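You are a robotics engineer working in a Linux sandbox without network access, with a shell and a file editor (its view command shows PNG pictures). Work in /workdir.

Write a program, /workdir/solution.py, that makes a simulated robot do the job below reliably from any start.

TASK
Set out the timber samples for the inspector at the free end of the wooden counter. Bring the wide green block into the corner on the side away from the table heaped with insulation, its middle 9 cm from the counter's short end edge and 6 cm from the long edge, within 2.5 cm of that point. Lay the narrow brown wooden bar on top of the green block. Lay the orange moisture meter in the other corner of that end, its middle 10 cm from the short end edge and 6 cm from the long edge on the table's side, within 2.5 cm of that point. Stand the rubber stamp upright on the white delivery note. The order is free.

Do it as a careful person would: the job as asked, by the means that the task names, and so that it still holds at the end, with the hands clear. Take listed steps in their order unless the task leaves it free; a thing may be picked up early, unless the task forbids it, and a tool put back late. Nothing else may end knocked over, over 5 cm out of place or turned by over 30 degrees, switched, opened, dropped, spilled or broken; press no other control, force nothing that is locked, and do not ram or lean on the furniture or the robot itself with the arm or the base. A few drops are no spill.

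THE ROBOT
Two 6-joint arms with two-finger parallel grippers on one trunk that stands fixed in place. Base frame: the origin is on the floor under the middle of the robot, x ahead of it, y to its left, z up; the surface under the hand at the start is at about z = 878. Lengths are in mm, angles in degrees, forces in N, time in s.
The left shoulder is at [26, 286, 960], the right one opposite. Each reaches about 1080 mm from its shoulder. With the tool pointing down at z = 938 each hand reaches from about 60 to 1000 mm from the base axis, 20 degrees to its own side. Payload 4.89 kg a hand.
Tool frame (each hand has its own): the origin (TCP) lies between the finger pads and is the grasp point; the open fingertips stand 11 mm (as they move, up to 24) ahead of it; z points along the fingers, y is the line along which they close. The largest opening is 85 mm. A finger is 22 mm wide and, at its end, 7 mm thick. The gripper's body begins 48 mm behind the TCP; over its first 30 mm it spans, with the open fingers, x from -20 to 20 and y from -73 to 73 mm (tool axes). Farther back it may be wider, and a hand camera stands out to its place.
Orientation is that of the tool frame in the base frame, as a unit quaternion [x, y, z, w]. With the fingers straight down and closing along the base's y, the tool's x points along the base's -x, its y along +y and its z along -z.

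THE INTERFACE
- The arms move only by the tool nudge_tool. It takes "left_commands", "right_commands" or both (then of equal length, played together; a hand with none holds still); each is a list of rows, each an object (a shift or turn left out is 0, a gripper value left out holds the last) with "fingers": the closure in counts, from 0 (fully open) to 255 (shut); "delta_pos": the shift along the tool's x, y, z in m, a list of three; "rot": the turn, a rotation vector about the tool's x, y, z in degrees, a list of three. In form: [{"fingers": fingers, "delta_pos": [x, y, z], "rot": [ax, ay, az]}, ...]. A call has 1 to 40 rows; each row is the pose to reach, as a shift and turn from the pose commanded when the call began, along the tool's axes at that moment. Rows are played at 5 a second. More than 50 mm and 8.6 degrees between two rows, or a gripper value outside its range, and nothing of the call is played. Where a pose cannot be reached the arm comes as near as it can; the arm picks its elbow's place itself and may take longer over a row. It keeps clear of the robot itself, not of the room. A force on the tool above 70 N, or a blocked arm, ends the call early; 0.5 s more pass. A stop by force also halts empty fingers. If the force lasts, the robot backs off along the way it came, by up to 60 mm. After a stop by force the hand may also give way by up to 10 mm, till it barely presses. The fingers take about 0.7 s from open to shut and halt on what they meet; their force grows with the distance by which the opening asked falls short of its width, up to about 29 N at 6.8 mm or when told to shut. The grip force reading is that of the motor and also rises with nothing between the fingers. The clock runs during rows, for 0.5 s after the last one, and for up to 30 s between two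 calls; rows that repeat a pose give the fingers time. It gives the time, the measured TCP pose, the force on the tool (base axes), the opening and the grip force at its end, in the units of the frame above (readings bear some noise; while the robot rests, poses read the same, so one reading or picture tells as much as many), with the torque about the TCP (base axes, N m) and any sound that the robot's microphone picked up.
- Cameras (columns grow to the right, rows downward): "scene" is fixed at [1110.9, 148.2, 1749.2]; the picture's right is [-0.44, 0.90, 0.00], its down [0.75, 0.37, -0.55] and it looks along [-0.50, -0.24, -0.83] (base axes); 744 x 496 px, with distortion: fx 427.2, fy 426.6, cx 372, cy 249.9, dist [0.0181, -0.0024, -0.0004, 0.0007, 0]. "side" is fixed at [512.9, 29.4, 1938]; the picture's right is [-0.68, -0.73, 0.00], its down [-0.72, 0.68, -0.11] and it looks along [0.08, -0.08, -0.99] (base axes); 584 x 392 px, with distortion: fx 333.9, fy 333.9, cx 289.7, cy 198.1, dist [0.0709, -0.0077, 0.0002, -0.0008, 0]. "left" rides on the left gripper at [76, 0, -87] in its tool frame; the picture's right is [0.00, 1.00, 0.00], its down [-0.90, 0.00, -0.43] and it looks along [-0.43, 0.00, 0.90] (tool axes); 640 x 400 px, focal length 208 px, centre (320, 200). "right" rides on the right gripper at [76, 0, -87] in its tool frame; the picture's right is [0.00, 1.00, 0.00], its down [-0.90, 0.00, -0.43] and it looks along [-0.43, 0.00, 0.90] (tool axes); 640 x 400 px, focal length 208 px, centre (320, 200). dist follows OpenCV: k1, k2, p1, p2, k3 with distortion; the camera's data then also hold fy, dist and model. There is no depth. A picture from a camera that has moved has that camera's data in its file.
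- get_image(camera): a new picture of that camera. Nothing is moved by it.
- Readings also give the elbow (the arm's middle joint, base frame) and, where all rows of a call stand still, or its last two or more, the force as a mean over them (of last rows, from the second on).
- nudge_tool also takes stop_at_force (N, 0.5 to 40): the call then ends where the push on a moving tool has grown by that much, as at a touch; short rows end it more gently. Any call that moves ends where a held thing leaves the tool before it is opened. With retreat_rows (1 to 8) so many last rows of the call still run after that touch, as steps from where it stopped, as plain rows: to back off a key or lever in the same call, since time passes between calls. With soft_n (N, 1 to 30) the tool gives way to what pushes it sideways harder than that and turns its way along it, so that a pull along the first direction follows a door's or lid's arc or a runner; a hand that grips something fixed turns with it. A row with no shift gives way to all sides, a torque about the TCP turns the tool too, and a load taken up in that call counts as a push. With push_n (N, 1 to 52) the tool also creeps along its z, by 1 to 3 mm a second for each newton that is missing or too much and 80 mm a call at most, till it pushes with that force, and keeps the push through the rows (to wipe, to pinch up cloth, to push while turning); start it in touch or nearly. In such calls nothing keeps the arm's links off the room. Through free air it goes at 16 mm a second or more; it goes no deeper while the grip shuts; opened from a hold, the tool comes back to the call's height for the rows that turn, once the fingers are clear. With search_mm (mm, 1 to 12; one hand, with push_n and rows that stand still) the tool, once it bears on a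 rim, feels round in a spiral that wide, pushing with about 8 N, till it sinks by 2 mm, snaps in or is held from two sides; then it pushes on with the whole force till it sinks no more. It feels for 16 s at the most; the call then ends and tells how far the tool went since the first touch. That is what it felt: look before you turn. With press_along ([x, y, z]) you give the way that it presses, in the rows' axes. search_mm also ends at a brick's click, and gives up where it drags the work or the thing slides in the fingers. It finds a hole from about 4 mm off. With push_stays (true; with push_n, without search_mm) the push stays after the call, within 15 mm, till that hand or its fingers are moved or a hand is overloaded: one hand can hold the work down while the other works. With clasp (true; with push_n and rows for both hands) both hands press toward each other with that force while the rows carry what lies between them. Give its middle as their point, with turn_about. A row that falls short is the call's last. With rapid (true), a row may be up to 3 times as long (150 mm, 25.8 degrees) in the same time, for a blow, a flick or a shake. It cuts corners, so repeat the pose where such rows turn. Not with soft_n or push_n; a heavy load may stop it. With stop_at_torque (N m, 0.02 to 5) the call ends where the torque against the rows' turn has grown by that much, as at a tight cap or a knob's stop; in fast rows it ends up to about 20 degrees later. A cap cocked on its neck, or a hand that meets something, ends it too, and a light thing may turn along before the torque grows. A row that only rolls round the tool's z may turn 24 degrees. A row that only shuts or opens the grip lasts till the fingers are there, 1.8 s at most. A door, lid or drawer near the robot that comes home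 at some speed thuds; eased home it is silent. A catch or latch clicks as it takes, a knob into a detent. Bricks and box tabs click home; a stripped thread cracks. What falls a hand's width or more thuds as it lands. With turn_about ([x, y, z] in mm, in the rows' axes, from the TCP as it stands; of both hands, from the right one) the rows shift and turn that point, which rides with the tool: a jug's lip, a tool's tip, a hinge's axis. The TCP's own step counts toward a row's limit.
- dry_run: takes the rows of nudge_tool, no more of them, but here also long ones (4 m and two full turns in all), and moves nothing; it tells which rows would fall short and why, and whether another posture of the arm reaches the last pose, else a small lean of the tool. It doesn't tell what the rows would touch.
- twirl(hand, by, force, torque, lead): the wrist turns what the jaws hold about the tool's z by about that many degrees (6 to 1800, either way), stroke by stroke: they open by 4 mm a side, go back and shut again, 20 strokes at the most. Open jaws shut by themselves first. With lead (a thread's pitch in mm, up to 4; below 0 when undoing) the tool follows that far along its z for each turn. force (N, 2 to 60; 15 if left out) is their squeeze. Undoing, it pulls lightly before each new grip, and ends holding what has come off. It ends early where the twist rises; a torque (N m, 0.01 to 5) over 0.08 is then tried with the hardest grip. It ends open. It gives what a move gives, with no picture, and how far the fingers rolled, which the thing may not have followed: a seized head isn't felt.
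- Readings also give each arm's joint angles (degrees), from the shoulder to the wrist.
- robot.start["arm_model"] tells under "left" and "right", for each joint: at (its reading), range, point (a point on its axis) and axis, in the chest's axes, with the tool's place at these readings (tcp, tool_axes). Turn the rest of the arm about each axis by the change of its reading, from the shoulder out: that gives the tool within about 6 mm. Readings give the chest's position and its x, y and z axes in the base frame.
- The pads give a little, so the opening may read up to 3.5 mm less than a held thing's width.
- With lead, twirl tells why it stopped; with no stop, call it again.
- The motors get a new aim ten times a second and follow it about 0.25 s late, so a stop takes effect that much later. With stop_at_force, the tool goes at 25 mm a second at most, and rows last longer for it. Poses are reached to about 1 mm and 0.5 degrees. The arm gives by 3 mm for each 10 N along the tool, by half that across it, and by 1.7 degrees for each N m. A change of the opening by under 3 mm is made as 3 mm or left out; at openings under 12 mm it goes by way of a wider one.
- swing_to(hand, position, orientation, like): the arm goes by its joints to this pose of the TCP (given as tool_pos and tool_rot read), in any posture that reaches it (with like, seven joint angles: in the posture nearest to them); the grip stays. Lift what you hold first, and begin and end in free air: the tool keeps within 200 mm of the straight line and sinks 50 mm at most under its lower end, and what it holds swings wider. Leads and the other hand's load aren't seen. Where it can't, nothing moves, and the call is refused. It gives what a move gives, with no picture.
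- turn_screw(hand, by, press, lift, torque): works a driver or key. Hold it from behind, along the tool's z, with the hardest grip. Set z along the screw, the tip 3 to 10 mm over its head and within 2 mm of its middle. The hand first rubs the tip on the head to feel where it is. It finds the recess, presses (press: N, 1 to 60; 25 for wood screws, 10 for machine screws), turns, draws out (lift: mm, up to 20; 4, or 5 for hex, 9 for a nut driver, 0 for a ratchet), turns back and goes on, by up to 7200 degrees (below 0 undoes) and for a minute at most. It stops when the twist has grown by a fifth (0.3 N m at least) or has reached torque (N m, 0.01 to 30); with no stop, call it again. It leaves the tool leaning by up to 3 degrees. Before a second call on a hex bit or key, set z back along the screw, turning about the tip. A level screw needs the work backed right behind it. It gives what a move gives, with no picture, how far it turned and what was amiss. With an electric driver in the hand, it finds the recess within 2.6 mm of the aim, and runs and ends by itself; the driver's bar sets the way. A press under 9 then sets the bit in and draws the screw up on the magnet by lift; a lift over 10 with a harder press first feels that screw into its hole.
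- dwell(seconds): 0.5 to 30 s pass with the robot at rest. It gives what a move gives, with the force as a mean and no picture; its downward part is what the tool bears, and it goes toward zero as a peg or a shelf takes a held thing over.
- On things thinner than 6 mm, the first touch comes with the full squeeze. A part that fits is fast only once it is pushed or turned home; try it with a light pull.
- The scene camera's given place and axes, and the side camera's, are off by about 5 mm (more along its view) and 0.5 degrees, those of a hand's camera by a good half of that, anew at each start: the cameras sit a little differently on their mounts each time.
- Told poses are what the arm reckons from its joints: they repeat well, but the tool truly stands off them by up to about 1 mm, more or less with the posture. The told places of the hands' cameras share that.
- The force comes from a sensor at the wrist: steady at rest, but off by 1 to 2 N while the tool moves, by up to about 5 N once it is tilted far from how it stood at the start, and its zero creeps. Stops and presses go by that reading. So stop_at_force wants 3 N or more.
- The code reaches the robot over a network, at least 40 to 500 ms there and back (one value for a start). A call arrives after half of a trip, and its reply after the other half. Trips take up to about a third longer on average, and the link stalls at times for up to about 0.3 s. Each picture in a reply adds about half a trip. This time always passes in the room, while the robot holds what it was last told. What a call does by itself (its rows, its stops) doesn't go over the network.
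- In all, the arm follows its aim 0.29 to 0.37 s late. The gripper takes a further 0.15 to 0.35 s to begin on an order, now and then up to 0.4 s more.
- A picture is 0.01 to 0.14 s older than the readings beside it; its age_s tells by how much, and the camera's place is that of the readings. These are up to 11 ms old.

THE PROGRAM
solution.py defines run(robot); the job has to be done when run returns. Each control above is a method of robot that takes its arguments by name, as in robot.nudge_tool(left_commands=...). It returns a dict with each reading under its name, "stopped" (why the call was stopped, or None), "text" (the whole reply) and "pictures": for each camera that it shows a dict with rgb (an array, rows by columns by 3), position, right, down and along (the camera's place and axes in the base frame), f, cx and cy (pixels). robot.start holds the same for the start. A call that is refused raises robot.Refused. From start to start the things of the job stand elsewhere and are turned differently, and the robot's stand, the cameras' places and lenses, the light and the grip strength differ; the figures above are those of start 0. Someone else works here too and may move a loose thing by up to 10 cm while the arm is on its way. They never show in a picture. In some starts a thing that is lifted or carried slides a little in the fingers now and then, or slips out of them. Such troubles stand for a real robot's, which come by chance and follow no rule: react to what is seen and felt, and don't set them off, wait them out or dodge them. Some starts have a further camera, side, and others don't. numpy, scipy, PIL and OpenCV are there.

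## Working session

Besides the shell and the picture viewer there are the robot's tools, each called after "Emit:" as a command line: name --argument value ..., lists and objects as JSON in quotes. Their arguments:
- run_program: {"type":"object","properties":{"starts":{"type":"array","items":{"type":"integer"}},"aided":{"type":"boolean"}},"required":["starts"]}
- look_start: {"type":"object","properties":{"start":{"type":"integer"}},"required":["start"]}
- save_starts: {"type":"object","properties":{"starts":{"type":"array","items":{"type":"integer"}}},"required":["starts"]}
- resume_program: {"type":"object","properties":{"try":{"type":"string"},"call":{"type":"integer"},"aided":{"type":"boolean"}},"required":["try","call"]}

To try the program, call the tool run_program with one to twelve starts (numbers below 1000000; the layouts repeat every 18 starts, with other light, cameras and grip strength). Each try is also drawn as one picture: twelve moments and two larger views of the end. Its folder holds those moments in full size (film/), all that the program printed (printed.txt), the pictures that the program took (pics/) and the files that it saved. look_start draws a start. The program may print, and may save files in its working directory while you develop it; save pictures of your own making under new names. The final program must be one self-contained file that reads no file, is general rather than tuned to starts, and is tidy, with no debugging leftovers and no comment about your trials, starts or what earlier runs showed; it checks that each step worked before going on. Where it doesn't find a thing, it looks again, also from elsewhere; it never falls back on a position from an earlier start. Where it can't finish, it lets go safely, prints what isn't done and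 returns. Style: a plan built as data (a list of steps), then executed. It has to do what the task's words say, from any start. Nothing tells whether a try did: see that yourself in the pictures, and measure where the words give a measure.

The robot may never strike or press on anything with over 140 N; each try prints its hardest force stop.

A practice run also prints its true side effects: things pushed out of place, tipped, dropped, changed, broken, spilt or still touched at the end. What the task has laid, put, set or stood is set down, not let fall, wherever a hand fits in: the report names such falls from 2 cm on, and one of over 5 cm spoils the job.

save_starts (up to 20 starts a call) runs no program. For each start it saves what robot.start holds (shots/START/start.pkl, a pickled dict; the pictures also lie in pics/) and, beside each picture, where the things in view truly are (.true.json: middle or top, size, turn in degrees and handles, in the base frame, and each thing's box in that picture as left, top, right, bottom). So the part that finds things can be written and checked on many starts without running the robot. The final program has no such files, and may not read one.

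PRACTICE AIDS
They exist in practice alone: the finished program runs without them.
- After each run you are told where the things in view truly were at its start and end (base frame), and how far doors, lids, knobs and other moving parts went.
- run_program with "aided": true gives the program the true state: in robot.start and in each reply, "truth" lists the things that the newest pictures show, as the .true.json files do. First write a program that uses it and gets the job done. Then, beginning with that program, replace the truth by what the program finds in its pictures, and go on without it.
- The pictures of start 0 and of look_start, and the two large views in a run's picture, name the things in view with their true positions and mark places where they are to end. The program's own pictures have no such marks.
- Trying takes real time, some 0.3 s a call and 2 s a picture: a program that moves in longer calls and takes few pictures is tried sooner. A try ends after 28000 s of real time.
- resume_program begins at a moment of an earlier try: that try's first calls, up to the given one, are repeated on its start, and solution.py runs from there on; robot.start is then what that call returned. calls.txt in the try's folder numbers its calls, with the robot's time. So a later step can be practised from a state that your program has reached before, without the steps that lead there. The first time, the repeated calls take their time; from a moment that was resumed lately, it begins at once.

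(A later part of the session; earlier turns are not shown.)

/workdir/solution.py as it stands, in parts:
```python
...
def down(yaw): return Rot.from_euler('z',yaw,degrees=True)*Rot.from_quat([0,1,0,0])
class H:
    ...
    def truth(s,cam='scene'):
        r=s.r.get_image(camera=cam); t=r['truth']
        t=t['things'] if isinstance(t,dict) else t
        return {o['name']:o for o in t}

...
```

```bash
cd /workdir
mkdir -p dev/parts; cat > dev/parts/1_head.py <<'E'
"""Set out the timber samples at the free end of the counter.

PLAN lists what is to end where. For each step the robot looks, plans one move
(carry, push or drag), hovers over it, looks again, makes the move and measures
the result, until the thing is in its place. Lengths are in mm, angles in
degrees, forces in N.
"""
import itertools
from dataclasses import dataclass

import cv2
import numpy as np
from scipy import sparse
from scipy.sparse.csgraph import dijkstra
from scipy.spatial.transform import Rotation


@dataclass(frozen=True)
class Step:
    """A thing is to end on another one, or in a corner of the counter's free end."""
    text: str
    thing: str
    within: float
    on: str = None
    side: str = None
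    from_end: float = 0.0
    from_side: float = 0.0


PLAN = [
    Step("stand the rubber stamp on the delivery note", "stamp", within=60, on="note"),
    Step("bring the green block into the corner away from the table", "block", within=9,
         side="open", from_end=90, from_side=60),
    Step("lay the brown bar on the green block", "bar", within=18, on="block"),
    Step("lay the moisture meter in the corner on the table's side", "meter", within=12,
         side="table", from_end=100, from_side=60),
]

TOP = 878.0            # height of the counter
COUNTER_WIDTH = 673.0
HOVER = 100.0          # over the counter: an empty hand this high clears all that lies on it
LIFT = 15.0            # things are carried low, so that a slip does no harm
ROOMY, TIGHT = 8.0, 3.0  # clearances: wanted, and accepted where there is no other way


class Trouble(Exception):
    """The step in hand cannot go on as it is."""


E
cat > dev/parts/2_geom.py <<'E'
# ---------------------------------------------------------------- geometry

def frame(at=(0, 0, 0), yaw=0.0, roll=0.0, pitch=0.0):
    """Poses as 4 x 4 matrices, turned about z, then x, then y. Arguments broadcast."""
    at = np.asarray(at, float)
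    shape = np.broadcast_shapes(at.shape[:-1], np.shape(yaw), np.shape(roll), np.shape(pitch))
    angles = np.stack([np.broadcast_to(a, shape) for a in (yaw, roll, pitch)], -1)
    turns = Rotation.from_euler("ZXY", angles.reshape(-1, 3), degrees=True).as_matrix()
    poses = np.zeros(shape + (4, 4))
    poses[..., :3, :3] = turns.reshape(shape + (3, 3))
    poses[..., :3, 3] = at
    poses[..., 3, 3] = 1
    return poses


def xyz(x=0.0, y=0.0, z=0.0):
    return np.stack(np.broadcast_arrays(x, y, z), -1).astype(float)


def grid(*axes):
    """All combinations of the values, as one flat array for each axis."""
    return [a.ravel() for a in np.meshgrid(*axes, indexing="ij")]


def place_of(poses):
    return poses[..., :3, 3]


def yaw_of(poses, axis=0):
    return np.degrees(np.arctan2(poses[..., 1, axis], poses[..., 0, axis]))


def wrap(angle, period=360):
    return (angle + period / 2) % period - period / 2


def norm(vectors):
    return np.linalg.norm(vectors, axis=-1)


def shifted(poses, by):
    poses = poses + np.zeros(np.shape(by)[:-1] + (1, 1))
    poses[..., :3, 3] += by
    return poses


def raised(poses, by):
    return shifted(poses, xyz(z=by))


def apply(poses, points):
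    """Points (n x 3) given in the axes of the poses, in the base frame."""
    return points @ np.swapaxes(poses[..., :3, :3], -1, -2) + poses[..., None, :3, 3]


def apart(a, b):
    """Distance and angle between poses."""
    trace = (a[..., :3, :3] * b[..., :3, :3]).sum((-1, -2))
    return norm(place_of(a) - place_of(b)), np.degrees(np.arccos(np.clip((trace - 1) / 2, -1, 1)))


@dataclass
class Solid:
    """A body made of boxes."""
    frames: np.ndarray
    halves: np.ndarray

    @classmethod
    def of(cls, *spans):
        """From boxes given as (x0, x1, y0, y1, z0, z1)."""
        spans = np.array(spans, float).reshape(-1, 3, 2)
        return cls(frame(spans.mean(-1)), np.abs(spans[..., 1] - spans[..., 0]) / 2)

    def __add__(self, other):
        return Solid(np.concatenate([self.frames, other.frames]),
                     np.concatenate([self.halves, other.halves]))

    def at(self, pose):
        return Solid(pose @ self.frames, self.halves)

    def corners(self):
        signs = np.array(list(itertools.product((-1, 1), repeat=3)))
        return apply(self.frames, signs * self.halves[:, None])

    def lowest(self, poses):
        return (poses[..., 2, :3] @ self.corners().reshape(-1, 3).T).min(-1) + poses[..., 2, 3]

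    def walls(self, height):
        """The boxes that begin below that height, drawn out upward and downward."""
        low = self.corners()[..., 2].min(-1) < height
        upright = np.abs(self.frames[low, 2, :3]) > 0.9
        return Solid(self.frames[low], self.halves[low] + 300 * upright)

    def distances(self, points):
        """From each point to each box."""
        turns = self.frames[:, :3, :3]
        local = (points @ turns.transpose(1, 0, 2).reshape(3, -1)).reshape(*points.shape[:-1], -1, 3)
        local -= np.einsum("bi,bij->bj", place_of(self.frames), turns)
        return norm(np.maximum(np.abs(local) - self.halves, 0))

    def clearance(self, poses, room, enough=30.0):
        """The gap to the room with this body at each of the poses (separating axes)."""
        boxes = poses[:, None] @ self.frames
        near = room.distances(place_of(boxes)) - norm(self.halves)[:, None] < enough
        pose, mine, other = np.nonzero(near)
        a, b = (np.swapaxes(f[:, :3, :3], 1, 2) for f in (boxes[pose, mine], room.frames[other]))
        crossed = np.cross(a[:, :, None], b[:, None]).reshape(-1, 9, 3)
        axes = np.concatenate([a, b, crossed / np.maximum(norm(crossed), 1e-3)[..., None]], 1)
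        between = place_of(boxes[pose, mine]) - place_of(room.frames[other])
        gaps = np.abs(axes @ between[..., None])
        for turns, halves in ((a, self.halves[mine]), (b, room.halves[other])):
            gaps -= np.abs(axes @ np.swapaxes(turns, 1, 2)) @ halves[..., None]
        result = np.full(len(poses), enough)
        np.minimum.at(result, pose, gaps.max((1, 2), initial=-np.inf))
        return result


# ---------------------------------------------------------------- shapes

@dataclass
class Grip:
    """How a thing is taken: where, and how far the hand may depart from straight down on it."""
    point: tuple
    width: float
    opening: float
    depth: float          # of the fingertips beyond the point
    offsets: tuple = (0,)
    skews: tuple = (0,)   # of the jaws against its sides; closing turns the thing
    rolls: tuple = (0,)
    round: bool = False


@dataclass
class Thing:
    """Its origin is under its middle, its x along its length."""
    solid: Solid
    grip: Grip = None
    press_points: tuple = ()   # where a finger may press on its top to drag it
    push_ways: tuple = ()      # directions in which the fingers may push it

    @property
    def height(self):
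        return 2 * self.solid.halves[0, 2]


ALONG, ACROSS = ((1, 0), (-1, 0)), ((0, 1), (0, -1))

THINGS = {
    "note": Thing(Solid.of((-150, 150, -140, 140, 0, 1))),
    # Wider than the jaws open, so it is slid.
    "block": Thing(Solid.of((-80, 80, -44.5, 44.5, 0, 38)), push_ways=ALONG + ACROSS,
                   press_points=tuple(itertools.product((-55, -28, 0, 28, 55), (-27, -14, 0, 14, 27)))),
    "bar": Thing(Solid.of((-70, 70, -20, 20, 0, 38)),
                 Grip((0, 0, 22), 40, 68, 13, offsets=(0, -15, 15, -30, 30)), push_ways=ACROSS,
                 press_points=tuple(itertools.product((-50, -35, -18, 0, 18, 35, 50), (-8, 0, 8)))),
    # Case, power lever, measuring pins.
    "meter": Thing(Solid.of((-71.5, 58.5, -28, 28, 0, 28), (-51, -30, -8, 8, 28, 55), (58, 71.5, -14, 14, 10, 18)),
                   Grip((0, 0, 16), 56, 85, 11, offsets=(0, 12), skews=(0, -10, 10, -18, 18),
                        rolls=(0, -5, 5, -9, 9)), press_points=((0, 0),), push_ways=ACROSS),
    # Foot, stem, knob.
    "stamp": Thing(Solid.of((-31, 31, -16, 16, 0, 20), (-9, 9, -9, 9, 20, 46), (-15, 15, -15, 15, 46, 78)),
                   Grip((0, 0, 62), 31, 70, 18, round=True)),
    # The pile of flooring planks, from the end of the one that juts out furthest.
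    "planks": Thing(Solid.of((0, 870, -95, 95, 42, 56), (102, 862, -91, 99, 70, 84))
                    + Solid.of((0, 710, -95, 95, 56, 70)).at(frame((118, -2, 0), -2))
                    + Solid.of((0, 1200, -95, 115, 0, 42)).at(frame((183, 45, 0), -4))),
}


def fingertip(gap):
    """How far the fingertips stand ahead of the TCP: the fingers swing as they close."""
    return min(24.0, np.sqrt(57 ** 2 - (gap / 2 - 4.5) ** 2) - 31.5)


def hand_solid(gap):
    half, tip = gap / 2, fingertip(gap)
    wide = max(60, half + 32)
    return Solid.of((-11, 11, half, half + 8, tip - 38, tip),
                    (-11, 11, -half - 8, -half, tip - 38, tip),
                    (-20, 20, -half - 16, half + 16, -48, tip - 36),
                    (-14, 14, -half - 32, half + 32, -60, tip - 42),
                    (-20, 20, -wide, wide, -105, -48),
                    (-40, 40, -42, 42, -190, -72),
                    (40, 100, -24, 24, -118, -76))


def hover_over(poses, gap):
    """The tool drawn back along its fingers until the hand clears everything."""
    back = -poses[..., :3, 2]
    way = (TOP + HOVER - hand_solid(gap).lowest(poses)) / np.maximum(back[..., 2], 0.5)
    return shifted(poses, back * np.maximum(way, 45)[..., None])


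E
cat > dev/parts/4_arm.py <<'E'
# ---------------------------------------------------------------- the arms

@dataclass
class Posture:
    reached: np.ndarray
    yaw: np.ndarray      # of the tool, counted through the wrist's range and not wrapped
    twist: np.ndarray    # of the last joint
    joints: list         # the ends of upper arm, forearm and wrist


class Arm:
    """One arm: what it reaches with its elbow up, and its moves in the base frame."""

    def __init__(self, robot, name):
        self.robot, self.name, self.reading = robot, name, robot.start
        model = robot.start["arm_model"][name]
        points, axes = np.array(model["point"]), np.array(model["axis"])
        self.side = np.sign(points[0, 1])
        self.base = points[0] + robot.start["chest position"]
        self.upper, self.fore = (norm(np.cross(points[j] - points[i], axes[1])) for i, j in ((1, 3), (3, 4)))
        self.offset = abs((points[5] - points[0]) @ axes[1])
        self.wrist_link = abs((points[6] - points[5]) @ axes[5])
        self.hand_length = abs((model["tcp"] - points[5]) @ axes[6])

    @property
    def pose(self):
        pose = frame(self.reading[self.name + "_tool_pos"])
        pose[:3, :3] = Rotation.from_quat(self.reading[self.name + "_tool_rot"]).as_matrix()
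        return pose

    @property
    def gap(self):
        return self.reading[self.name + "_finger_gap"]

    def posture(self, poses):
        fingers, front = poses[..., :3, 2], -poses[..., :3, 0]
        wrist = place_of(poses) - self.hand_length * fingers
        out = wrist - self.base
        radius = np.maximum(norm(out[..., :2]), self.offset)
        heading = np.arctan2(out[..., 1], out[..., 0]) + self.side * np.arcsin(self.offset / radius)
        ahead, left = xyz(np.cos(heading), np.sin(heading)), xyz(-np.sin(heading), np.cos(heading))
        link = np.cross(fingers, left)
        square = np.maximum(norm(link), 1e-6)
        link /= square[..., None]
        knuckle = out - self.wrist_link * link
        far, high = (knuckle * ahead).sum(-1), knuckle[..., 2]
        span, a, b = np.hypot(far, high), self.upper, self.fore
        bend = np.degrees(np.arccos(np.clip((span ** 2 - a * a - b * b) / (2 * a * b), -1, 1)))
        rise = np.arctan2(high, far) + np.arccos(np.clip((a * a + span ** 2 - b * b) / (2 * a * span), -1, 1))
        elbow = self.base + a * (np.cos(rise)[..., None] * ahead + xyz(z=np.sin(rise)))
        twist = np.degrees(np.arctan2((np.cross(front, link) * fingers).sum(-1), (link * front).sum(-1)))
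        inward = -self.side * self.offset * left
        knuckle += self.base
        return Posture((bend > 16) & (bend < 150) & (np.abs(twist) < 166) & (square > 0.5) & (far > 110),
                       np.degrees(heading) + twist, twist,
                       [(self.base + inward, elbow + inward), (elbow, knuckle - inward), (knuckle, wrist)])

    def line(self, start, end, step, turn_step=7.0):
        """Poses on the straight way, turning the way round that the wrist allows."""
        yaws = self.posture(np.stack([start, end])).yaw
        leans = Rotation.from_matrix((frame(yaw=-yaws) @ np.stack([start, end]))[:, :3, :3])
        lean = (leans[0].inv() * leans[1]).as_rotvec(degrees=True)
        shift, turn = place_of(end) - place_of(start), yaws[1] - yaws[0]
        count = int(max(norm(shift) / step, (abs(turn) + norm(lean)) / turn_step)) + 1
        share = np.arange(1, count + 1) / count
        poses = frame(place_of(start) + np.outer(share, shift), yaws[0] + share * turn)
        leaning = leans[0] * Rotation.from_rotvec(np.outer(share, lean), degrees=True)
        poses[:, :3, :3] = poses[:, :3, :3] @ leaning.as_matrix()
        return poses

    def path(self, waypoints, step=12.0):
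        return np.concatenate([self.line(a, b, step, 8.0) for a, b in zip(waypoints, waypoints[1:])])

    def play(self, rows, **options):
        """Returns why the arm stopped early, or None."""
        self.reading = self.robot.nudge_tool(**{self.name + "_commands": rows}, **options)
        return self.reading["stopped"]

    def move(self, target, step=35.0, turn_step=7.0, **options):
        poses = self.line(self.pose, target, step, turn_step)
        for first in range(0, len(poses), 40):
            rows = np.linalg.inv(self.pose) @ poses[first:first + 40]
            turns = Rotation.from_matrix(rows[:, :3, :3]).as_rotvec(degrees=True)
            stopped = self.play([{"delta_pos": (shift / 1000).tolist(), "rot": turn.tolist()}
                                 for shift, turn in zip(place_of(rows), turns)], **options)
            if stopped:
                return stopped
        return None

    def set_fingers(self, gap):
        counts = int(np.clip((85.5 - gap) * 2.97, 0, 255)) if gap > 0 else 255
        self.play([{"fingers": counts}] * 4)

    def is_at(self, pose, distance, angle):
        off, turned = apart(self.pose, pose)
        return off < distance and turned < angle


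E
cat > dev/parts/5_plan.py <<'E'
# ---------------------------------------------------------------- planning

@dataclass
class Move:
    """One handling of a thing: the tool comes down on path[0] and follows the path."""
    kind: str
    thing: str
    arm: Arm
    gap: float
    path: list
    result: np.ndarray   # where the thing will then be

    @property
    def hover(self):
        return hover_over(self.path[0], self.gap)


class Planner:
    """Plans moves that the arms reach and that keep clear of what the scene holds."""

    def __init__(self, scene, arms):
        self.scene, self.arms = scene, arms

    def room_for(self, arm, poses, body, room):
        """The clearance of body and arm at each tool pose; minus infinity where out of reach."""
        result = np.full(len(poses), -np.inf)
        good = np.flatnonzero(arm.posture(poses).reached & (body.lowest(poses) > TOP + 1))
        if len(good):
            links = np.concatenate([np.linspace(a, b, 6) for a, b in arm.posture(poses[good]).joints])
            result[good] = np.minimum(body.clearance(poses[good], room),
                                      room.distances(links).min((0, 2)) - 65)
        return result

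    def way_in(self, arm, poses, gap, room):
        """The least clearance of the hand between hovering and being at each pose."""
        hover = hover_over(poses, gap)
        gaps = self.room_for(arm, poses, hand_solid(gap), room)
        for share in (0.2, 0.45, 1.0):
            good = gaps > 0
            between = poses[good] + share * (hover[good] - poses[good])
            gaps[good] = np.minimum(gaps[good], self.room_for(arm, between, hand_solid(gap), room))
        return gaps

    @staticmethod
    def effort(arm, poses):
        """A slight liking for what the arm is near to, and for an untwisted wrist."""
        distance, angle = apart(arm.pose, poses)
        return np.minimum(distance / 8 + angle / 2, 12) + np.abs(arm.posture(poses).twist) / 30

    def travel(self, arm, target, gap):
        """Waypoints that take the empty hand to the target, high over the counter."""
        start, room = arm.pose, self.scene.room()
        hand = hand_solid(gap) + hand_solid(arm.gap)
        ends = np.stack([start, target])
        inward = (arm.base - place_of(ends)) * (1, 1, 0)
        drawn_in = list(shifted(ends, 0.2 * inward + xyz(z=30)))
        home = frame(arm.base + (450, -100 * arm.side, 130), pitch=180)
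        for vias in ([], drawn_in[:1], drawn_in[1:], drawn_in, [home], [drawn_in[0], home, drawn_in[1]]):
            poses = arm.path([start, *vias, target], 25)
            poses = poses[apart(poses, start)[0] > 30 * bool(vias)]
            floor = min(TOP + HOVER, hand.lowest(ends).min()) - 8
            if (self.room_for(arm, poses, hand, room) > TIGHT).all() and (hand.lowest(poses) > floor).all():
                return [*vias, target]
        raise Trouble(f"the {arm.name} hand has no clear way")

    def viewpoint(self, point, distance, swing=0.0):
        """An arm, and a tool pose from which its camera sees the point, as steeply as can be."""
        options = []
        for arm in self.arms:
            out = point - arm.base
            heading = np.degrees(np.arctan2(out[1], out[0])) + swing
            slant = np.arange(10 + 15 * bool(swing), 62, 4)
            sights = frame(point, heading, pitch=180 - slant) @ frame((0, 0, -distance))
            poses = sights @ frame(pitch=12) @ frame((-76, 0, 87))
            good = self.room_for(arm, poses, hand_solid(85), self.scene.room()) > ROOMY
            good &= hand_solid(85).lowest(poses) > TOP + HOVER
            if good.any():
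                options.append((norm(out), arm, poses[good.argmax()]))
        return min(options, key=lambda option: option[0])[1:] if options else None

    # Carrying

    @staticmethod
    def grasps(name, pose):
        """Tool poses that take the thing, its pose in the tool after each, and their costs."""
        thing = THINGS[name]
        grip, lying = thing.grip, pose[2, 2] < 0.7
        yaws = np.arange(0, 360, 30) if grip.round and not lying else (0, 180)
        offset, yaw, skew, roll, tilt = grid(grip.offsets, yaws, grip.skews, grip.rolls,
                                             (0, -12, 12, -22, 22, -30, 30, -38, 38, -45, 45))
        level = frame(apply(pose, np.array([grip.point], float))[0], yaw_of(pose, 2 * lying))
        points = level @ frame(xyz(offset))
        tools = (points @ frame(yaw=yaw + skew, roll=roll, pitch=180 + tilt)
                 @ frame((0, 0, grip.depth - fingertip(grip.width))))
        low = np.minimum(*(hand_solid(gap).lowest(tools) for gap in (grip.width, grip.opening)))
        rise = np.maximum(TOP + 3 - low, 0)
        tools = raised(tools, rise)
        held = points @ frame(yaw=skew) @ np.linalg.inv(points) @ pose
        own = hand_solid(grip.opening).clearance(tools, thing.solid.at(pose))
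        costs = (0.7 * np.abs(offset) + 2 * np.abs(skew) + 5 * np.abs(roll) + 0.8 * np.abs(tilt)
                 + 3 * np.maximum(ROOMY - own, 0))
        good = (rise < 11) & (own > 4)
        return tools[good], (np.linalg.inv(tools) @ held)[good], costs[good]

    def picks(self, arm, name, margin):
        """Those grasps with which this arm can lift the thing from where it is."""
        thing, room = THINGS[name], self.scene.room(without=name)
        tools, holds, costs = self.grasps(name, self.scene.poses[name])
        gaps = self.way_in(arm, tools, thing.grip.opening, room)
        gaps = np.minimum(gaps, thing.solid.clearance(raised(tools @ holds, LIFT), room))
        good = (gaps > margin) & arm.posture(raised(tools, LIFT + 10)).reached
        costs = costs + 2 * np.maximum(2 * ROOMY - gaps, 0) + self.effort(arm, tools)
        best = np.flatnonzero(good)[np.argsort(costs[good])[:60]]
        return tools[best], holds[best], costs[best]

    @staticmethod
    def reaches(arm, name, holds, targets):
        """For each hold and target of the thing: 0 where the arm reaches it, else infinity."""
        tools = targets @ np.linalg.inv(holds)[:, None]
        hovers = hover_over(tools, THINGS[name].grip.opening)
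        good = arm.posture(raised(tools, LIFT + 5)).reached & arm.posture(hovers).reached
        return np.where(good & (tools[..., 2, 2] < -0.6), 0, np.inf)

    def stopovers(self, name, goals, goal_costs):
        """Free spots on the counter from which the goal can be reached, with what that costs."""
        thing, scene = THINGS[name], self.scene
        x, y, yaw = grid(np.arange(100, COUNTER_WIDTH - 90, 45), np.arange(100, 800, 45), np.arange(0, 360, 30))
        spots = scene.corner @ frame(xyz(x, y), yaw)
        walls = scene.room(without=name).walls(TOP + HOVER)
        spots = spots[thing.solid.clearance(spots, walls, 60.0) > 45]
        spots = spots[thing.solid.clearance(spots, scene.solid("note").walls(TOP + 1)) > 12]
        _, holds, costs = self.grasps(name, frame((0, 0, TOP)))
        plain = np.argsort(costs)[:24]
        holds, costs = holds[plain], costs[plain]
        onward = np.full(len(spots), np.inf)
        for arm in self.arms:
            to_goal = costs + (self.reaches(arm, name, holds, goals) + goal_costs).min(1)
            # Tried a little further out, so that the second grasp is not at the very limit.
            further = shifted(spots, 0.02 * (place_of(spots) - arm.base) * (1, 1, 0))
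            onward = np.minimum(onward, (to_goal[:, None] + self.reaches(arm, name, holds, further)).min(0))
        detour = (norm(place_of(spots) - place_of(scene.poses[name]))
                  + norm(place_of(spots) - place_of(goals[0])))
        good = np.isfinite(onward)
        return spots[good], (70 + onward + detour / 25)[good]

    def carry(self, name, goals, goal_costs, margin):
        """The best way to lift the thing to one of its goal poses, or to a stopover."""
        thing, room = THINGS[name], self.scene.room(without=name)
        good = thing.solid.clearance(raised(goals, LIFT), room) > TIGHT
        if not good.any():
            raise Trouble(f"the place for the {name} is taken")
        goals, goal_costs = goals[good], goal_costs[good]
        spots, spot_costs = self.stopovers(name, goals, goal_costs)
        targets, target_costs = np.concatenate([goals, spots]), np.concatenate([goal_costs, spot_costs])
        options = []
        for arm in self.arms:
            tools, holds, costs = self.picks(arm, name, margin)
            if not len(tools):
                continue
            places = targets @ np.linalg.inv(holds)[:, None]
            turns = np.abs(arm.posture(places).yaw - arm.posture(tools).yaw[:, None])
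            totals = costs[:, None] + target_costs + self.reaches(arm, name, holds, targets) + turns / 15
            pick, target = np.unravel_index(np.argsort(totals, axis=None)[:150], totals.shape)
            gaps = self.way_in(arm, places[pick, target], thing.grip.opening, room)
            options += [(totals[i, j], arm, tools[i], holds[i], targets[j])
                        for i, j, gap in zip(pick, target, gaps) if gap > margin and totals[i, j] < np.inf]
        for _, arm, tool, hold, target in sorted(options, key=lambda option: option[0])[:8]:
            place = target @ np.linalg.inv(hold)
            route = self.route(arm, name, hold, tool, place, margin)
            if route:
                return Move("carry", name, arm, thing.grip.opening, [tool, *route, place], target)
        return None

    def route(self, arm, name, hold, pick, place, margin):
        """Waypoints from over the pick to over the place: low, and round what is in the way."""
        thing, room = THINGS[name], self.scene.room(without=name)
        load = thing.solid.at(hold)
        body = hand_solid(thing.grip.width) + load
        start, end = raised(pick, LIFT), raised(place, LIFT)
        # A thing that is set upright on the way needs height to swing down.
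        start = raised(start, TOP + LIFT - min(load.lowest(arm.line(start, shifted(
            end, place_of(start) - place_of(end)), 10)).min(), TOP + LIFT))
        x, y = grid(np.arange(70, COUNTER_WIDTH - 60, 40), np.arange(70, 800, 40))
        spots = apply(self.scene.corner, xyz(x, y))
        level = max(start[2, 3], end[2, 3])
        turning = arm.line(start, end, 10)
        detours = sum(norm((spots - place_of(pose))[:, :2]) for pose in (start, end))
        detours += norm((spots - place_of(end))[:, :2]) * (end[2, 3] - start[2, 3] > 10) / 4
        for extra in (0, 30, 60, 90):
            first, last = (raised(pose, (level + extra - pose[2, 3]) * bool(extra)) for pose in (start, end))
            vias = np.concatenate([shifted(pose, spots * (1, 1, 0) + xyz(z=level + extra) - place_of(pose))
                                   for pose in (turning[len(turning) // 2], end, start)])
            order = np.argsort(np.concatenate([detours, detours + 20, detours + 20]))[:360]
            vias = vias[order][self.room_for(arm, vias[order], body, room) > 25]
            for via in [[]] + [[pose] for pose in vias[:90]]:
                poses = arm.path([first, *via, last])
                # Near its ends the way need be no clearer than the ends are.
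                from_ends = np.minimum(apart(poses, first)[0], apart(poses, last)[0])
                wanted = np.minimum(margin + from_ends / 5, 22)
                if (self.room_for(arm, poses, body, room) > wanted).all():
                    return [first, *via, last] + [end] * bool(extra)
        return None

    # Sliding

    def contacts(self, name, here, room, drag_weight):
        """Ways to have fingers on the thing: (kind, tool pose in its axes, gap, ways, cost a mm)."""
        thing, found = THINGS[name], []
        middle, halves = place_of(thing.solid.frames[0]) * (1, 1, 0), thing.solid.halves[0]
        for way, flip in itertools.product(thing.push_ways, (0, 180)):
            back, side = halves[:2] if way[0] else halves[1::-1]
            for gap, weight in ((min(2 * side - 32, 70), 1.0), (22, 1.5)):
                at = middle - xyz(*way) * (back + 11) + xyz(z=8 + fingertip(gap))
                found.append(("push", frame(at, 90 * way[1] + flip, pitch=180), gap, [way], weight))
        index, yaw, tilt = grid(range(len(thing.press_points)), (0, 90, 180, 270), (0, -35, 35))
        points = xyz(*np.array(thing.press_points)[index].T, thing.height)
        tools = frame(points, yaw, pitch=180 + tilt) @ frame((0, 0, -fingertip(0)))
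        tools = raised(tools, 11 * np.abs(np.sin(np.radians(tilt))))
        own = hand_solid(0).clearance(raised(tools, 6), thing.solid)
        # Narrow things would tip if dragged sideways.
        ways = [w for w in itertools.product((-1, 0, 1), repeat=2) if any(w) and (halves[1] > 40 or not w[1])]
        for arm in self.arms:
            gaps = self.way_in(arm, here @ tools, 0, room)
            costs = (norm(points[:, :2] * (0.25, 0.5)) + np.abs(tilt) + 3 * np.maximum(20 - gaps, 0)
                     + self.effort(arm, here @ tools))
            good = np.flatnonzero((gaps > TIGHT) & (own > 5))
            found += [("drag", tools[i], 0, ways, drag_weight) for i in good[np.argsort(costs[good])[:2]]]
        return found

    def liftable(self, name, cells):
        """Whether the thing could be lifted with ease from each of these poses."""
        thing, room = THINGS[name], self.scene.room(without=name)
        _, holds, costs = self.grasps(name, frame((0, 0, TOP)))
        free = thing.solid.clearance(raised(cells, LIFT), room) > 2 * ROOMY + 4
        done = np.zeros(len(cells), bool)
        for arm in self.arms:
            reached = np.isfinite(self.reaches(arm, name, holds[costs < 80][::3], cells))
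            for hold, good in list(zip(holds[costs < 80][::3], reached))[:400]:
                left = good & free & ~done
                if left.any():
                    done[left] = self.room_for(arm, cells[left] @ np.linalg.inv(hold),
                                               hand_solid(thing.grip.opening), room) > 2 * ROOMY + 4
        return done

    def slide(self, name, goal=None, drag_weight=3.0):
        """The first stroke of the best series that slides the thing to the goal.

        Without a goal, it goes to where it can be lifted. The search runs over a grid of
        places, with one layer for each way to have the fingers on the thing.
        """
        thing, scene, pose = THINGS[name], self.scene, self.scene.poses[name]
        room = scene.room(without=name)
        # Two fingers square the thing to themselves, so pushes may turn it toward its goal.
        askew = 0 if goal is None else wrap(yaw_of(goal) - yaw_of(pose), 90)
        here = frame(place_of(pose), yaw_of(pose) + np.clip(askew, -12, 12))
        way = np.zeros(2) if goal is None else place_of(np.linalg.inv(here) @ goal)[:2]
        counts = np.round(way / 10).astype(int)
        pitch = np.where(counts == 0, 10, way / np.where(counts == 0, 1, counts))
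        spread = (32, 10) if goal is None else (12, 12)
        i, j = grid(*(np.arange(min(c, 0) - s, max(c, 0) + s + 1) for c, s in zip(counts, spread)))
        cells = here @ frame(xyz(i * pitch[0], j * pitch[1]))
        gaps = thing.solid.clearance(cells, room.walls(TOP + thing.solid.corners()[..., 2].max()))
        paper = thing.solid.clearance(cells, scene.solid("note").walls(TOP + 1))
        inset = scene.inset(place_of(cells))
        at_start = (i == 0) & (j == 0)
        good = (gaps > min(TIGHT, gaps[at_start][0] - 1)) & (inset > min(35, inset[at_start][0] - 1))
        i, j, cells = i[good], j[good], cells[good]
        risk = (np.maximum(15 - gaps, 0) / 2 + np.maximum(12 - paper, 0) + np.maximum(50 - inset, 0) / 10)[good]
        number = {key: k for k, key in enumerate(zip(i.tolist(), j.tolist()))}
        size, start = len(cells), number[0, 0]
        if goal is None:
            ends = np.flatnonzero(self.liftable(name, cells))
        else:
            ends = np.flatnonzero((i == counts[0]) & (j == counts[1]))

        layers, edges, everywhere = [None], [], np.arange(size)
        neighbours = {(a, b): np.array([number.get((p + a, q + b), -1) for p, q in number])
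                      for a, b in itertools.product((-1, 0, 1), repeat=2)}
        for contact, arm in itertools.product(self.contacts(name, here, room, drag_weight), self.arms):
            kind, tool, gap, ways, weight = contact
            entry = shifted(tool, -20 * xyz(*ways[0])) if kind == "push" else tool
            clear = self.room_for(arm, cells @ tool, hand_solid(gap), room)
            clear[~arm.posture(hover_over(cells @ tool, gap)).reached] = -np.inf
            enter = np.minimum(clear, self.room_for(arm, cells @ entry, hand_solid(gap), room))
            enter[~arm.posture(hover_over(cells @ entry, gap)).reached] = -np.inf
            base, ok = len(layers) * size, clear > TIGHT
            layers.append((kind, arm, gap, tool, entry))
            toll = 120 + 25 * np.maximum(14 - enter, 0) + 3 * self.effort(arm, cells @ entry)
            edges.append((everywhere[enter > TIGHT], base + everywhere[enter > TIGHT], toll[enter > TIGHT]))
            edges.append((base + everywhere[ok], everywhere[ok], np.ones(ok.sum())))
            for step in ways:
                to = neighbours[step]
                can = ok & (to >= 0) & ok[to]
                # Pressed down, a thing catches on the seams between the counter's boards.
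                crosswise = abs(here[:3, :3] @ xyz(*step) @ scene.corner[:3, 0]) * (kind == "drag")
                cost = 10 * (norm(step) * (weight + risk[to] + np.maximum(12 - clear[to], 0) / 2) + crosswise)
                edges.append((base + everywhere[can], base + to[can], cost[can]))
        tails, heads, costs = map(np.concatenate, zip(*edges))
        graph = sparse.csr_matrix((costs, (tails, heads)), shape=(len(layers) * size,) * 2)
        totals, before = dijkstra(graph, indices=start, return_predecessors=True)
        ends = ends[np.isfinite(totals[ends]) & (ends != start)]
        if not len(ends):
            return None

        nodes = [ends[totals[ends].argmin()]]
        while nodes[0] != start:
            nodes.insert(0, before[nodes[0]])
        kind, arm, gap, tool, entry = layers[nodes[1] // size]
        stroke = cells[[node % size for node in itertools.takewhile(lambda node: node >= size, nodes[1:])]]
        waypoints = stroke[-1:] if kind == "push" else [*stroke[2:-1:2], stroke[-1]]
        return Move(kind, name, arm, gap, [here @ entry] + [cell @ tool for cell in waypoints], stroke[-1])


E
cat > dev/parts/3_scene.py <<'E'
class Scene:
    """Where the counter and the things are believed to be."""

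    def __init__(self):
        self.corner = None   # of the free end, on the robot's side: x across, y along the counter
        self.poses = {}

    def solid(self, name):
        return THINGS[name].solid.at(self.poses[name])

    def room(self, without=None):
        """All that stands up from the counter."""
        solids = [self.solid(name) for name in self.poses if name not in (without, "note")]
        return sum(solids, Solid.of((0, COUNTER_WIDTH, 0, 1900, -80, -40)).at(self.corner))

    def inset(self, points):
        """How far the points are inside the counter's edges."""
        x, y, _ = np.moveaxis((points - place_of(self.corner)) @ self.corner[:3, :3], -1, 0)
        return np.minimum(np.minimum(x, COUNTER_WIDTH - x), y)


E
cat > dev/parts/6_job.py <<'E'
# ---------------------------------------------------------------- the job

class Job:
    def __init__(self, robot):
        self.robot = robot
        self.arms = [Arm(robot, "left"), Arm(robot, "right")]
        self.scene = Scene()
        self.planner = Planner(self.scene, self.arms)
        self.slips = 0   # drags that the thing did not follow

    # Getting about

    @staticmethod
    def rest_pose(arm):
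        return frame(arm.base + (330, 260 * arm.side, 220), 30 * arm.side, pitch=180)

    def travel(self, arm, target, gap):
        """Takes the empty hand to the target, with the other arm out of its way."""
        for other in self.arms:
            if other is not arm and not other.is_at(self.rest_pose(other), 30, 20):
                self.fly(other, self.rest_pose(other), 85)
        self.fly(arm, target, gap)

    def fly(self, arm, target, gap):
        self.rise(arm)
        for waypoint in self.planner.travel(arm, target, gap):
            if arm.move(waypoint):
                raise Trouble(f"the {arm.name} hand was stopped on its way")
        if not arm.is_at(target, 3, 1.5):
            arm.move(target)
        if not arm.is_at(target, 8, 4):
            raise Trouble(f"the {arm.name} hand fell short")
        if abs(arm.gap - gap) > 3:
            arm.set_fingers(gap)

    @staticmethod
    def rise(arm):
        """Draws the hand up from between the things."""
        for _ in range(3):
            if hand_solid(arm.gap).lowest(arm.pose) < TOP + HOVER - 15:
                arm.move(hover_over(arm.pose, arm.gap), step=15)

    @staticmethod
    def come_down(arm, move, beyond=0.0):
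        """Lowers the hand on the start of the move by feel. Returns whether it touched anything."""
        arm.move(move.hover)
        target = shifted(move.path[0], xyz(z=-beyond))
        return bool(arm.move(target, step=4, stop_at_force=5))

    # Handling

    def carry(self, move):
        arm, grip = move.arm, THINGS[move.thing].grip
        pick, lifted, *route, place = move.path
        if self.come_down(arm, move) and not arm.is_at(pick, 5, 5):
            return "the hand met something on its way down"
        arm.set_fingers(0)
        mishap = None
        if not grip.width - 9 < arm.gap < grip.width + 9:
            mishap = f"the jaws closed to {arm.gap:.0f} mm"
        mishap = mishap or arm.move(lifted, step=4, stop_at_force=12)
        for waypoint in route:
            mishap = mishap or arm.move(waypoint, step=16, turn_step=5)
        if not mishap and arm.gap < grip.width - 9:
            mishap = "it slipped out"
        if not mishap and not arm.is_at(route[-1], 8, 5):
            mishap = "the arm fell short"
        if arm.gap > grip.width - 9 and arm.pose[2, 3] > pick[2, 3] + 3:
            lowest = raised(arm.pose, pick[2, 3] - arm.pose[2, 3]) if mishap else place
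            if not arm.move(raised(lowest, -4), step=2, stop_at_force=4):
                mishap = mishap or "no support was felt under it"
        self.scene.poses[move.thing] = self.scene.settled(arm.pose @ np.linalg.inv(place) @ move.result, move)
        arm.set_fingers(move.gap)
        return mishap

    def push(self, move):
        arm, (start, end) = move.arm, move.path
        if self.come_down(arm, move) and not arm.is_at(start, 5, 5):
            return "the hand met something on its way down"
        mishap = arm.move(end, step=6, stop_at_force=14)
        way = place_of(end) - place_of(start)
        self.scene.poses[move.thing] = shifted(move.result, (place_of(arm.pose) - place_of(end)) * (1, 1, 0))
        arm.move(shifted(arm.pose, -7 * way / norm(way)))
        return mishap

    def drag(self, move):
        arm, name = move.arm, move.thing
        if not self.come_down(arm, move, beyond=7) or not arm.is_at(move.path[0], 8, 5):
            return "its top was not felt where it should be"
        press = {"push_n": min(14 + 5 * self.slips, 24), "press_along": (-arm.pose[2, :3]).tolist()}
        arm.play([{}] * 4, **press)
        start, level = self.scene.poses[name], arm.pose[2, 3]
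        mishap = None
        for waypoint in move.path[1:]:
            mishap = arm.move(raised(waypoint, arm.pose[2, 3] - waypoint[2, 3]), step=5, stop_at_force=25, **press)
            expected = shifted(start, (place_of(arm.pose) - place_of(move.path[0])) * (1, 1, 0))
            self.scene.poses[name] = expected
            self.glance(arm, name)
            if abs(arm.pose[2, 3] - level) > 3 or apart(self.scene.poses[name], expected)[0] > 12:
                mishap = "it did not follow the finger"
            if mishap:
                self.slips += 1
                break
        arm.move(raised(arm.pose, 10), step=5)
        return mishap

    # Looking

    def glance(self, arm, name):
        """Takes a picture from where the hand is. Returns whether the thing was found in it."""
        return self.scene.update([self.look(arm)], name)

    def look(self, arm):
        return View(self.robot.get_image(camera=arm.name), arm)

    def look_at(self, point, distance, swing=0.0):
        """A picture of that point by whichever hand is nearer, or None if neither can see it."""
        viewpoint = self.planner.viewpoint(point, distance, swing)
        if viewpoint is None:
            return None
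        self.travel(*viewpoint, 85)
        return self.look(viewpoint[0])

    def survey(self):
        points = apply(self.scene.corner, xyz((540, 130, 130, 540), (130, 130, 500, 560)))
        views = [view for point in points if (view := self.look_at(point, 420))]
        self.scene.survey(views)

    def find(self, name):
        raise Trouble(f"the {name} was not found")

    # Steps

    def goal_of(self, step):
        """The pose in which the step's thing is to end."""
        if step.on:
            return raised(self.scene.poses[step.on], THINGS[step.on].height)
        # The robot stands at the counter's open side; the table adjoins the other one.
        across = step.from_side if step.side == "open" else COUNTER_WIDTH - step.from_side
        return self.scene.corner @ frame((across, step.from_end, 0), 90)

    def is_done(self, step):
        pose, goal = self.scene.poses[step.thing], self.goal_of(step)
        off = place_of(pose) - place_of(goal)
        return norm(off[:2]) < step.within and abs(off[2]) < 10 and pose[2, 2] > 0.95

    def next_move(self, step):
        name, goal, planner = step.thing, self.goal_of(step), self.planner
        drag_weight = 3.0 * 2 ** self.slips
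        if THINGS[name].grip is None:
            return planner.slide(name, goal, drag_weight)
        turns = np.arange(0, 360, 15)
        askew = np.abs(wrap(turns, 180)) * (not THINGS[name].grip.round)
        allowed = askew <= (15 if step.on else 90)
        goals, costs = goal @ frame(yaw=turns[allowed]), 0.6 * askew[allowed]
        move = planner.carry(name, goals, costs, ROOMY)
        if move is None and THINGS[name].press_points:
            move = planner.slide(name, None, drag_weight)
        return move or planner.carry(name, goals, costs, TIGHT)

    def do(self, step):
        """Moves the step's thing until it is seen to be in its place."""
        name, hovering = step.thing, None
        for _ in range(30):
            if self.is_done(step):
                return
            move = self.next_move(step)
            if move is None:
                raise Trouble(f"no clear way to move the {name} was found")
            arm = move.arm
            if arm is hovering and arm.is_at(move.hover, 20, 16):
                self.fly(arm, move.hover, move.gap)
                mishap = getattr(self, move.kind)(move)
                if mishap:
                    print(f"{name}: {mishap}; looking again")
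                self.rise(arm)
            else:
                self.travel(arm, move.hover, 85)
            if arm.gap < 80:
                arm.set_fingers(85)
            hovering = arm
            if not self.glance(arm, name):
                self.find(name)
        raise Trouble(f"the {name} would not come to its place")

    def finish(self):
        for arm in self.arms:
            self.fly(arm, self.rest_pose(arm), 85)


def run(robot):
    job = Job(robot)
    job.scene.first_sight(robot.start)
    job.survey()
    for step in PLAN:
        try:
            job.do(step)
        except Trouble as trouble:
            print(f"Not done: {step.text}: {trouble}")
    job.survey()
    job.finish()
E
cat > dev/aided.py <<'E'


# ======== dev: truth instead of vision, and logging
import json, time
NAMES = {"treated block": "block", "rough cleat": "bar", "moisture meter": "meter", "rubber stamp": "stamp", "delivery note": "note"}
TRUE = {}
def absorb(reply):
    t = reply.get("truth") or []
    t = t["things"] if isinstance(t, dict) else t
    for o in t: TRUE[o["name"]] = o
def true_pose(name):
    if name == "planks":
        return true_corner() @ frame((149.5, 885.5, 0), 97) @ frame((-435, 0, 0))
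    o = [v for k, v in TRUE.items() if NAMES.get(k) == name][0]
    c = o["centre"]
    if name == "note":
        q = np.array(o["own_corners"]); d = q[2] - q[1]
        return frame((c[0], c[1], TOP), np.degrees(np.arctan2(d[1], d[0])))
    z = o["foot_top_z"][0]
    return frame((c[0], c[1], z), o["yaw"] + 90 * (name == "meter"))
def true_corner():
    c = TRUE["counter frame"]["centre"]
    return frame((c[0] - 336.5, c[1] - 953.5, TOP))
class View:
    def __init__(self, reply, arm): absorb(reply)
def _first(self, start):
    absorb(start); self.corner = true_corner(); self.poses["planks"] = true_pose("planks")
def _survey(self, views):
    for n in THINGS:
        p = true_pose(n)
        if n in self.poses and apart(p, self.poses[n])[0] > 4: print("   MOVED", n, place_of(self.poses[n]).round(), round(yaw_of(self.poses[n])), "->", place_of(p).round(), round(yaw_of(p)))
        self.poses[n] = p
def _update(self, views, name): _survey(self, views); return True
def _settled(self, pose, move): return frame((pose[0, 3], pose[1, 3], move.result[2, 3]), yaw_of(pose))
Scene.first_sight, Scene.survey, Scene.update, Scene.settled = _first, _survey, _update, _settled
E
cat > dev/log.py <<'E'


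# ======== dev: logging
import json, time
def _fmt(p):
    z = p[:3, 2]
    return f"{place_of(p).round().astype(int).tolist()} yaw {wrap(yaw_of(p) + 180):.0f} tilt {np.degrees(np.arccos(min(1, -z[2]))):.0f} roll {np.degrees(np.arcsin(p[2, 1])):.0f}"
_next = Job.next_move
def _next_move(self, step):
    t = time.process_time(); m = _next(self, step)
    if m is None: print("plan", step.thing, None)
    else: print(f"plan {m.kind} {m.thing} {m.arm.name} gap {m.gap} from {_fmt(m.path[0])} n={len(m.path)} zmax {max(p[2,3] for p in m.path):.0f} -> {place_of(m.result).round().astype(int).tolist()} yaw {yaw_of(m.result):.0f} ({time.process_time() - t:.1f}s)")
    return m
Job.next_move = _next_move
def _wrapkind(kind):
    f = getattr(Job, kind)
    def g(self, move):
        print(f"  DO {kind} t={move.arm.reading['time_s']} call {self.robot.n}"); return f(self, move)
    setattr(Job, kind, g)
for _k in ("carry", "push", "drag"): _wrapkind(_k)
class Spy:
    def __init__(self, robot):
        self.r, self.start, self.Refused, self.n, self.log = robot, robot.start, robot.Refused, 0, []
    def __getattr__(self, k):
        f = getattr(self.r, k)
        def g(**kw):
            r = f(**kw); self.n += 1
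            h = "left" if "left_commands" in kw or kw.get("camera") == "left" else "right"
            e = {"n": self.n, "call": k, "hand": h, "cam": kw.get("camera"), "opt": {a: b for a, b in kw.items() if "commands" not in a}}
            e.update({a: r.get(b) for a, b in (("t", "time_s"), ("stopped", "stopped"), ("pos", h + "_tool_pos"), ("rot", h + "_tool_rot"), ("gap", h + "_finger_gap"), ("F", h + "_contact_force"), ("M", h + "_moment"), ("q", h + "_joint angles"), ("truth", "truth"))})
            e["sound"] = [l for l in r["text"].split("\n") if "sound" in l or "heard" in l]
            if e["sound"]: print("   SOUND", self.n, e["sound"])
            if e["stopped"] and "as was asked" not in e["stopped"]: print("   STOP", self.n, e["stopped"][:110])
            self.log.append(e)
            return r
        return g
_run = run
def run(robot):
    spy = Spy(robot)
    try: _run(spy)
    finally: json.dump(spy.log, open("log.json", "w"), default=lambda o: np.asarray(o).tolist())
E
cat > dev/build.sh <<'E'
#!/bin/bash
cd /workdir; cat dev/parts/*.py > solution.py
for p in "$@"; do cat dev/$p.py >> solution.py; done
python3 -c "import ast;ast.parse(open('solution.py').read())"
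E
chmod +x dev/build.sh; dev/build.sh aided log
cat > dev/fake.py <<'E'
"""Kinematic stand-in for the robot: checks planning offline."""
import sys; sys.path[:0]=['/workdir','/workdir/dev']
import numpy as np, solution as S, truth as T
def setup(s):
    st=T.start(s); st['truth']=list(T.truth(s).values())
    class R:
        start=st; n=0
    job=S.Job(R); job.scene.first_sight(st); job.scene.survey([])
    return job
def put(arm,p,gap=85):
    arm.reading=dict(arm.reading); arm.reading[arm.name+'_tool_pos']=S.place_of(p); arm.reading[arm.name+'_tool_rot']=S.Rotation.from_matrix(p[:3,:3]).as_quat(); arm.reading[arm.name+'_finger_gap']=gap
def go(job,arm,p):
    for o in job.arms:
        if o is not arm: job.planner.travel(o,job.rest_pose(o),85); put(o,job.rest_pose(o))
    job.planner.travel(arm,p,85); put(arm,p)
def sim(job):
    for step in S.PLAN:
        for k in range(8):
            if job.is_done(step): break
            m=job.next_move(step)
            if m is None: print('FAIL',step.thing); break
            go(job,m.arm,m.hover); put(m.arm,S.hover_over(m.path[-1],m.gap)); job.scene.poses[step.thing]=m.result
        else: print('LOOP')
if __name__=='__main__':
  for s in map(int,sys.argv[1:]):
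    print('==',s); job=setup(s)
    for p in S.apply(job.scene.corner,S.xyz((540,130,130,540),(130,130,500,560))):
        go(job,*job.planner.viewpoint(p,420))
    sim(job)
E
python3 dev/fake.py 0 1 3 4 | cut -c1-170
```

```text
== 0Traceback (most recent call last):
  File "/workdir/dev/fake.py", line 29, in <module>
    sim(job)
    ~~~^^^^^
  File "/workdir/dev/fake.py", line 20, in sim
    m=job.next_move(step)
  File "/workdir/solution.py", line 920, in _next_move
    t = time.process_time(); m = _next(self, step)
                                 ~~~~~^^^^^^^^^^^^
  File "/workdir/solution.py", line 830, in next_move
    move = planner.carry(name, goals, costs, ROOMY)
  File "/workdir/solution.py", line 514, in carry
    spots, spot_costs = self.stopovers(name, goals, goal_costs)
                        ~~~~~~~~~~~~~~^^^^^^^^^^^^^^^^^^^^^^^^^
  File "/workdir/solution.py", line 492, in stopovers
    spots = spots[thing.solid.clearance(spots, scene.solid("note").walls(TOP + 1)) > 12]
                  ~~~~~~~~~~~~~~~~~~~~~^^^^^^^^^^^^^^^^^^^^^^^^^^^^^^^^^^^^^^^^^^^
  File "/workdir/solution.py", line 153, in clearance
    near = room.distances(place_of(boxes)) - norm(self.halves)[:, None] < enough
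           ~~~~~~~~~~~~~~^^^^^^^^^^^^^^^^^
  File "/workdir/solution.py", line 146, in distances
    local = (points @ turns.transpose(1, 0, 2).reshape(3, -1)).reshape(*points.shape[:-1], -1, 3)
ValueError: cannot reshape array of size 0 into shape (0,3,newaxis,3)
```

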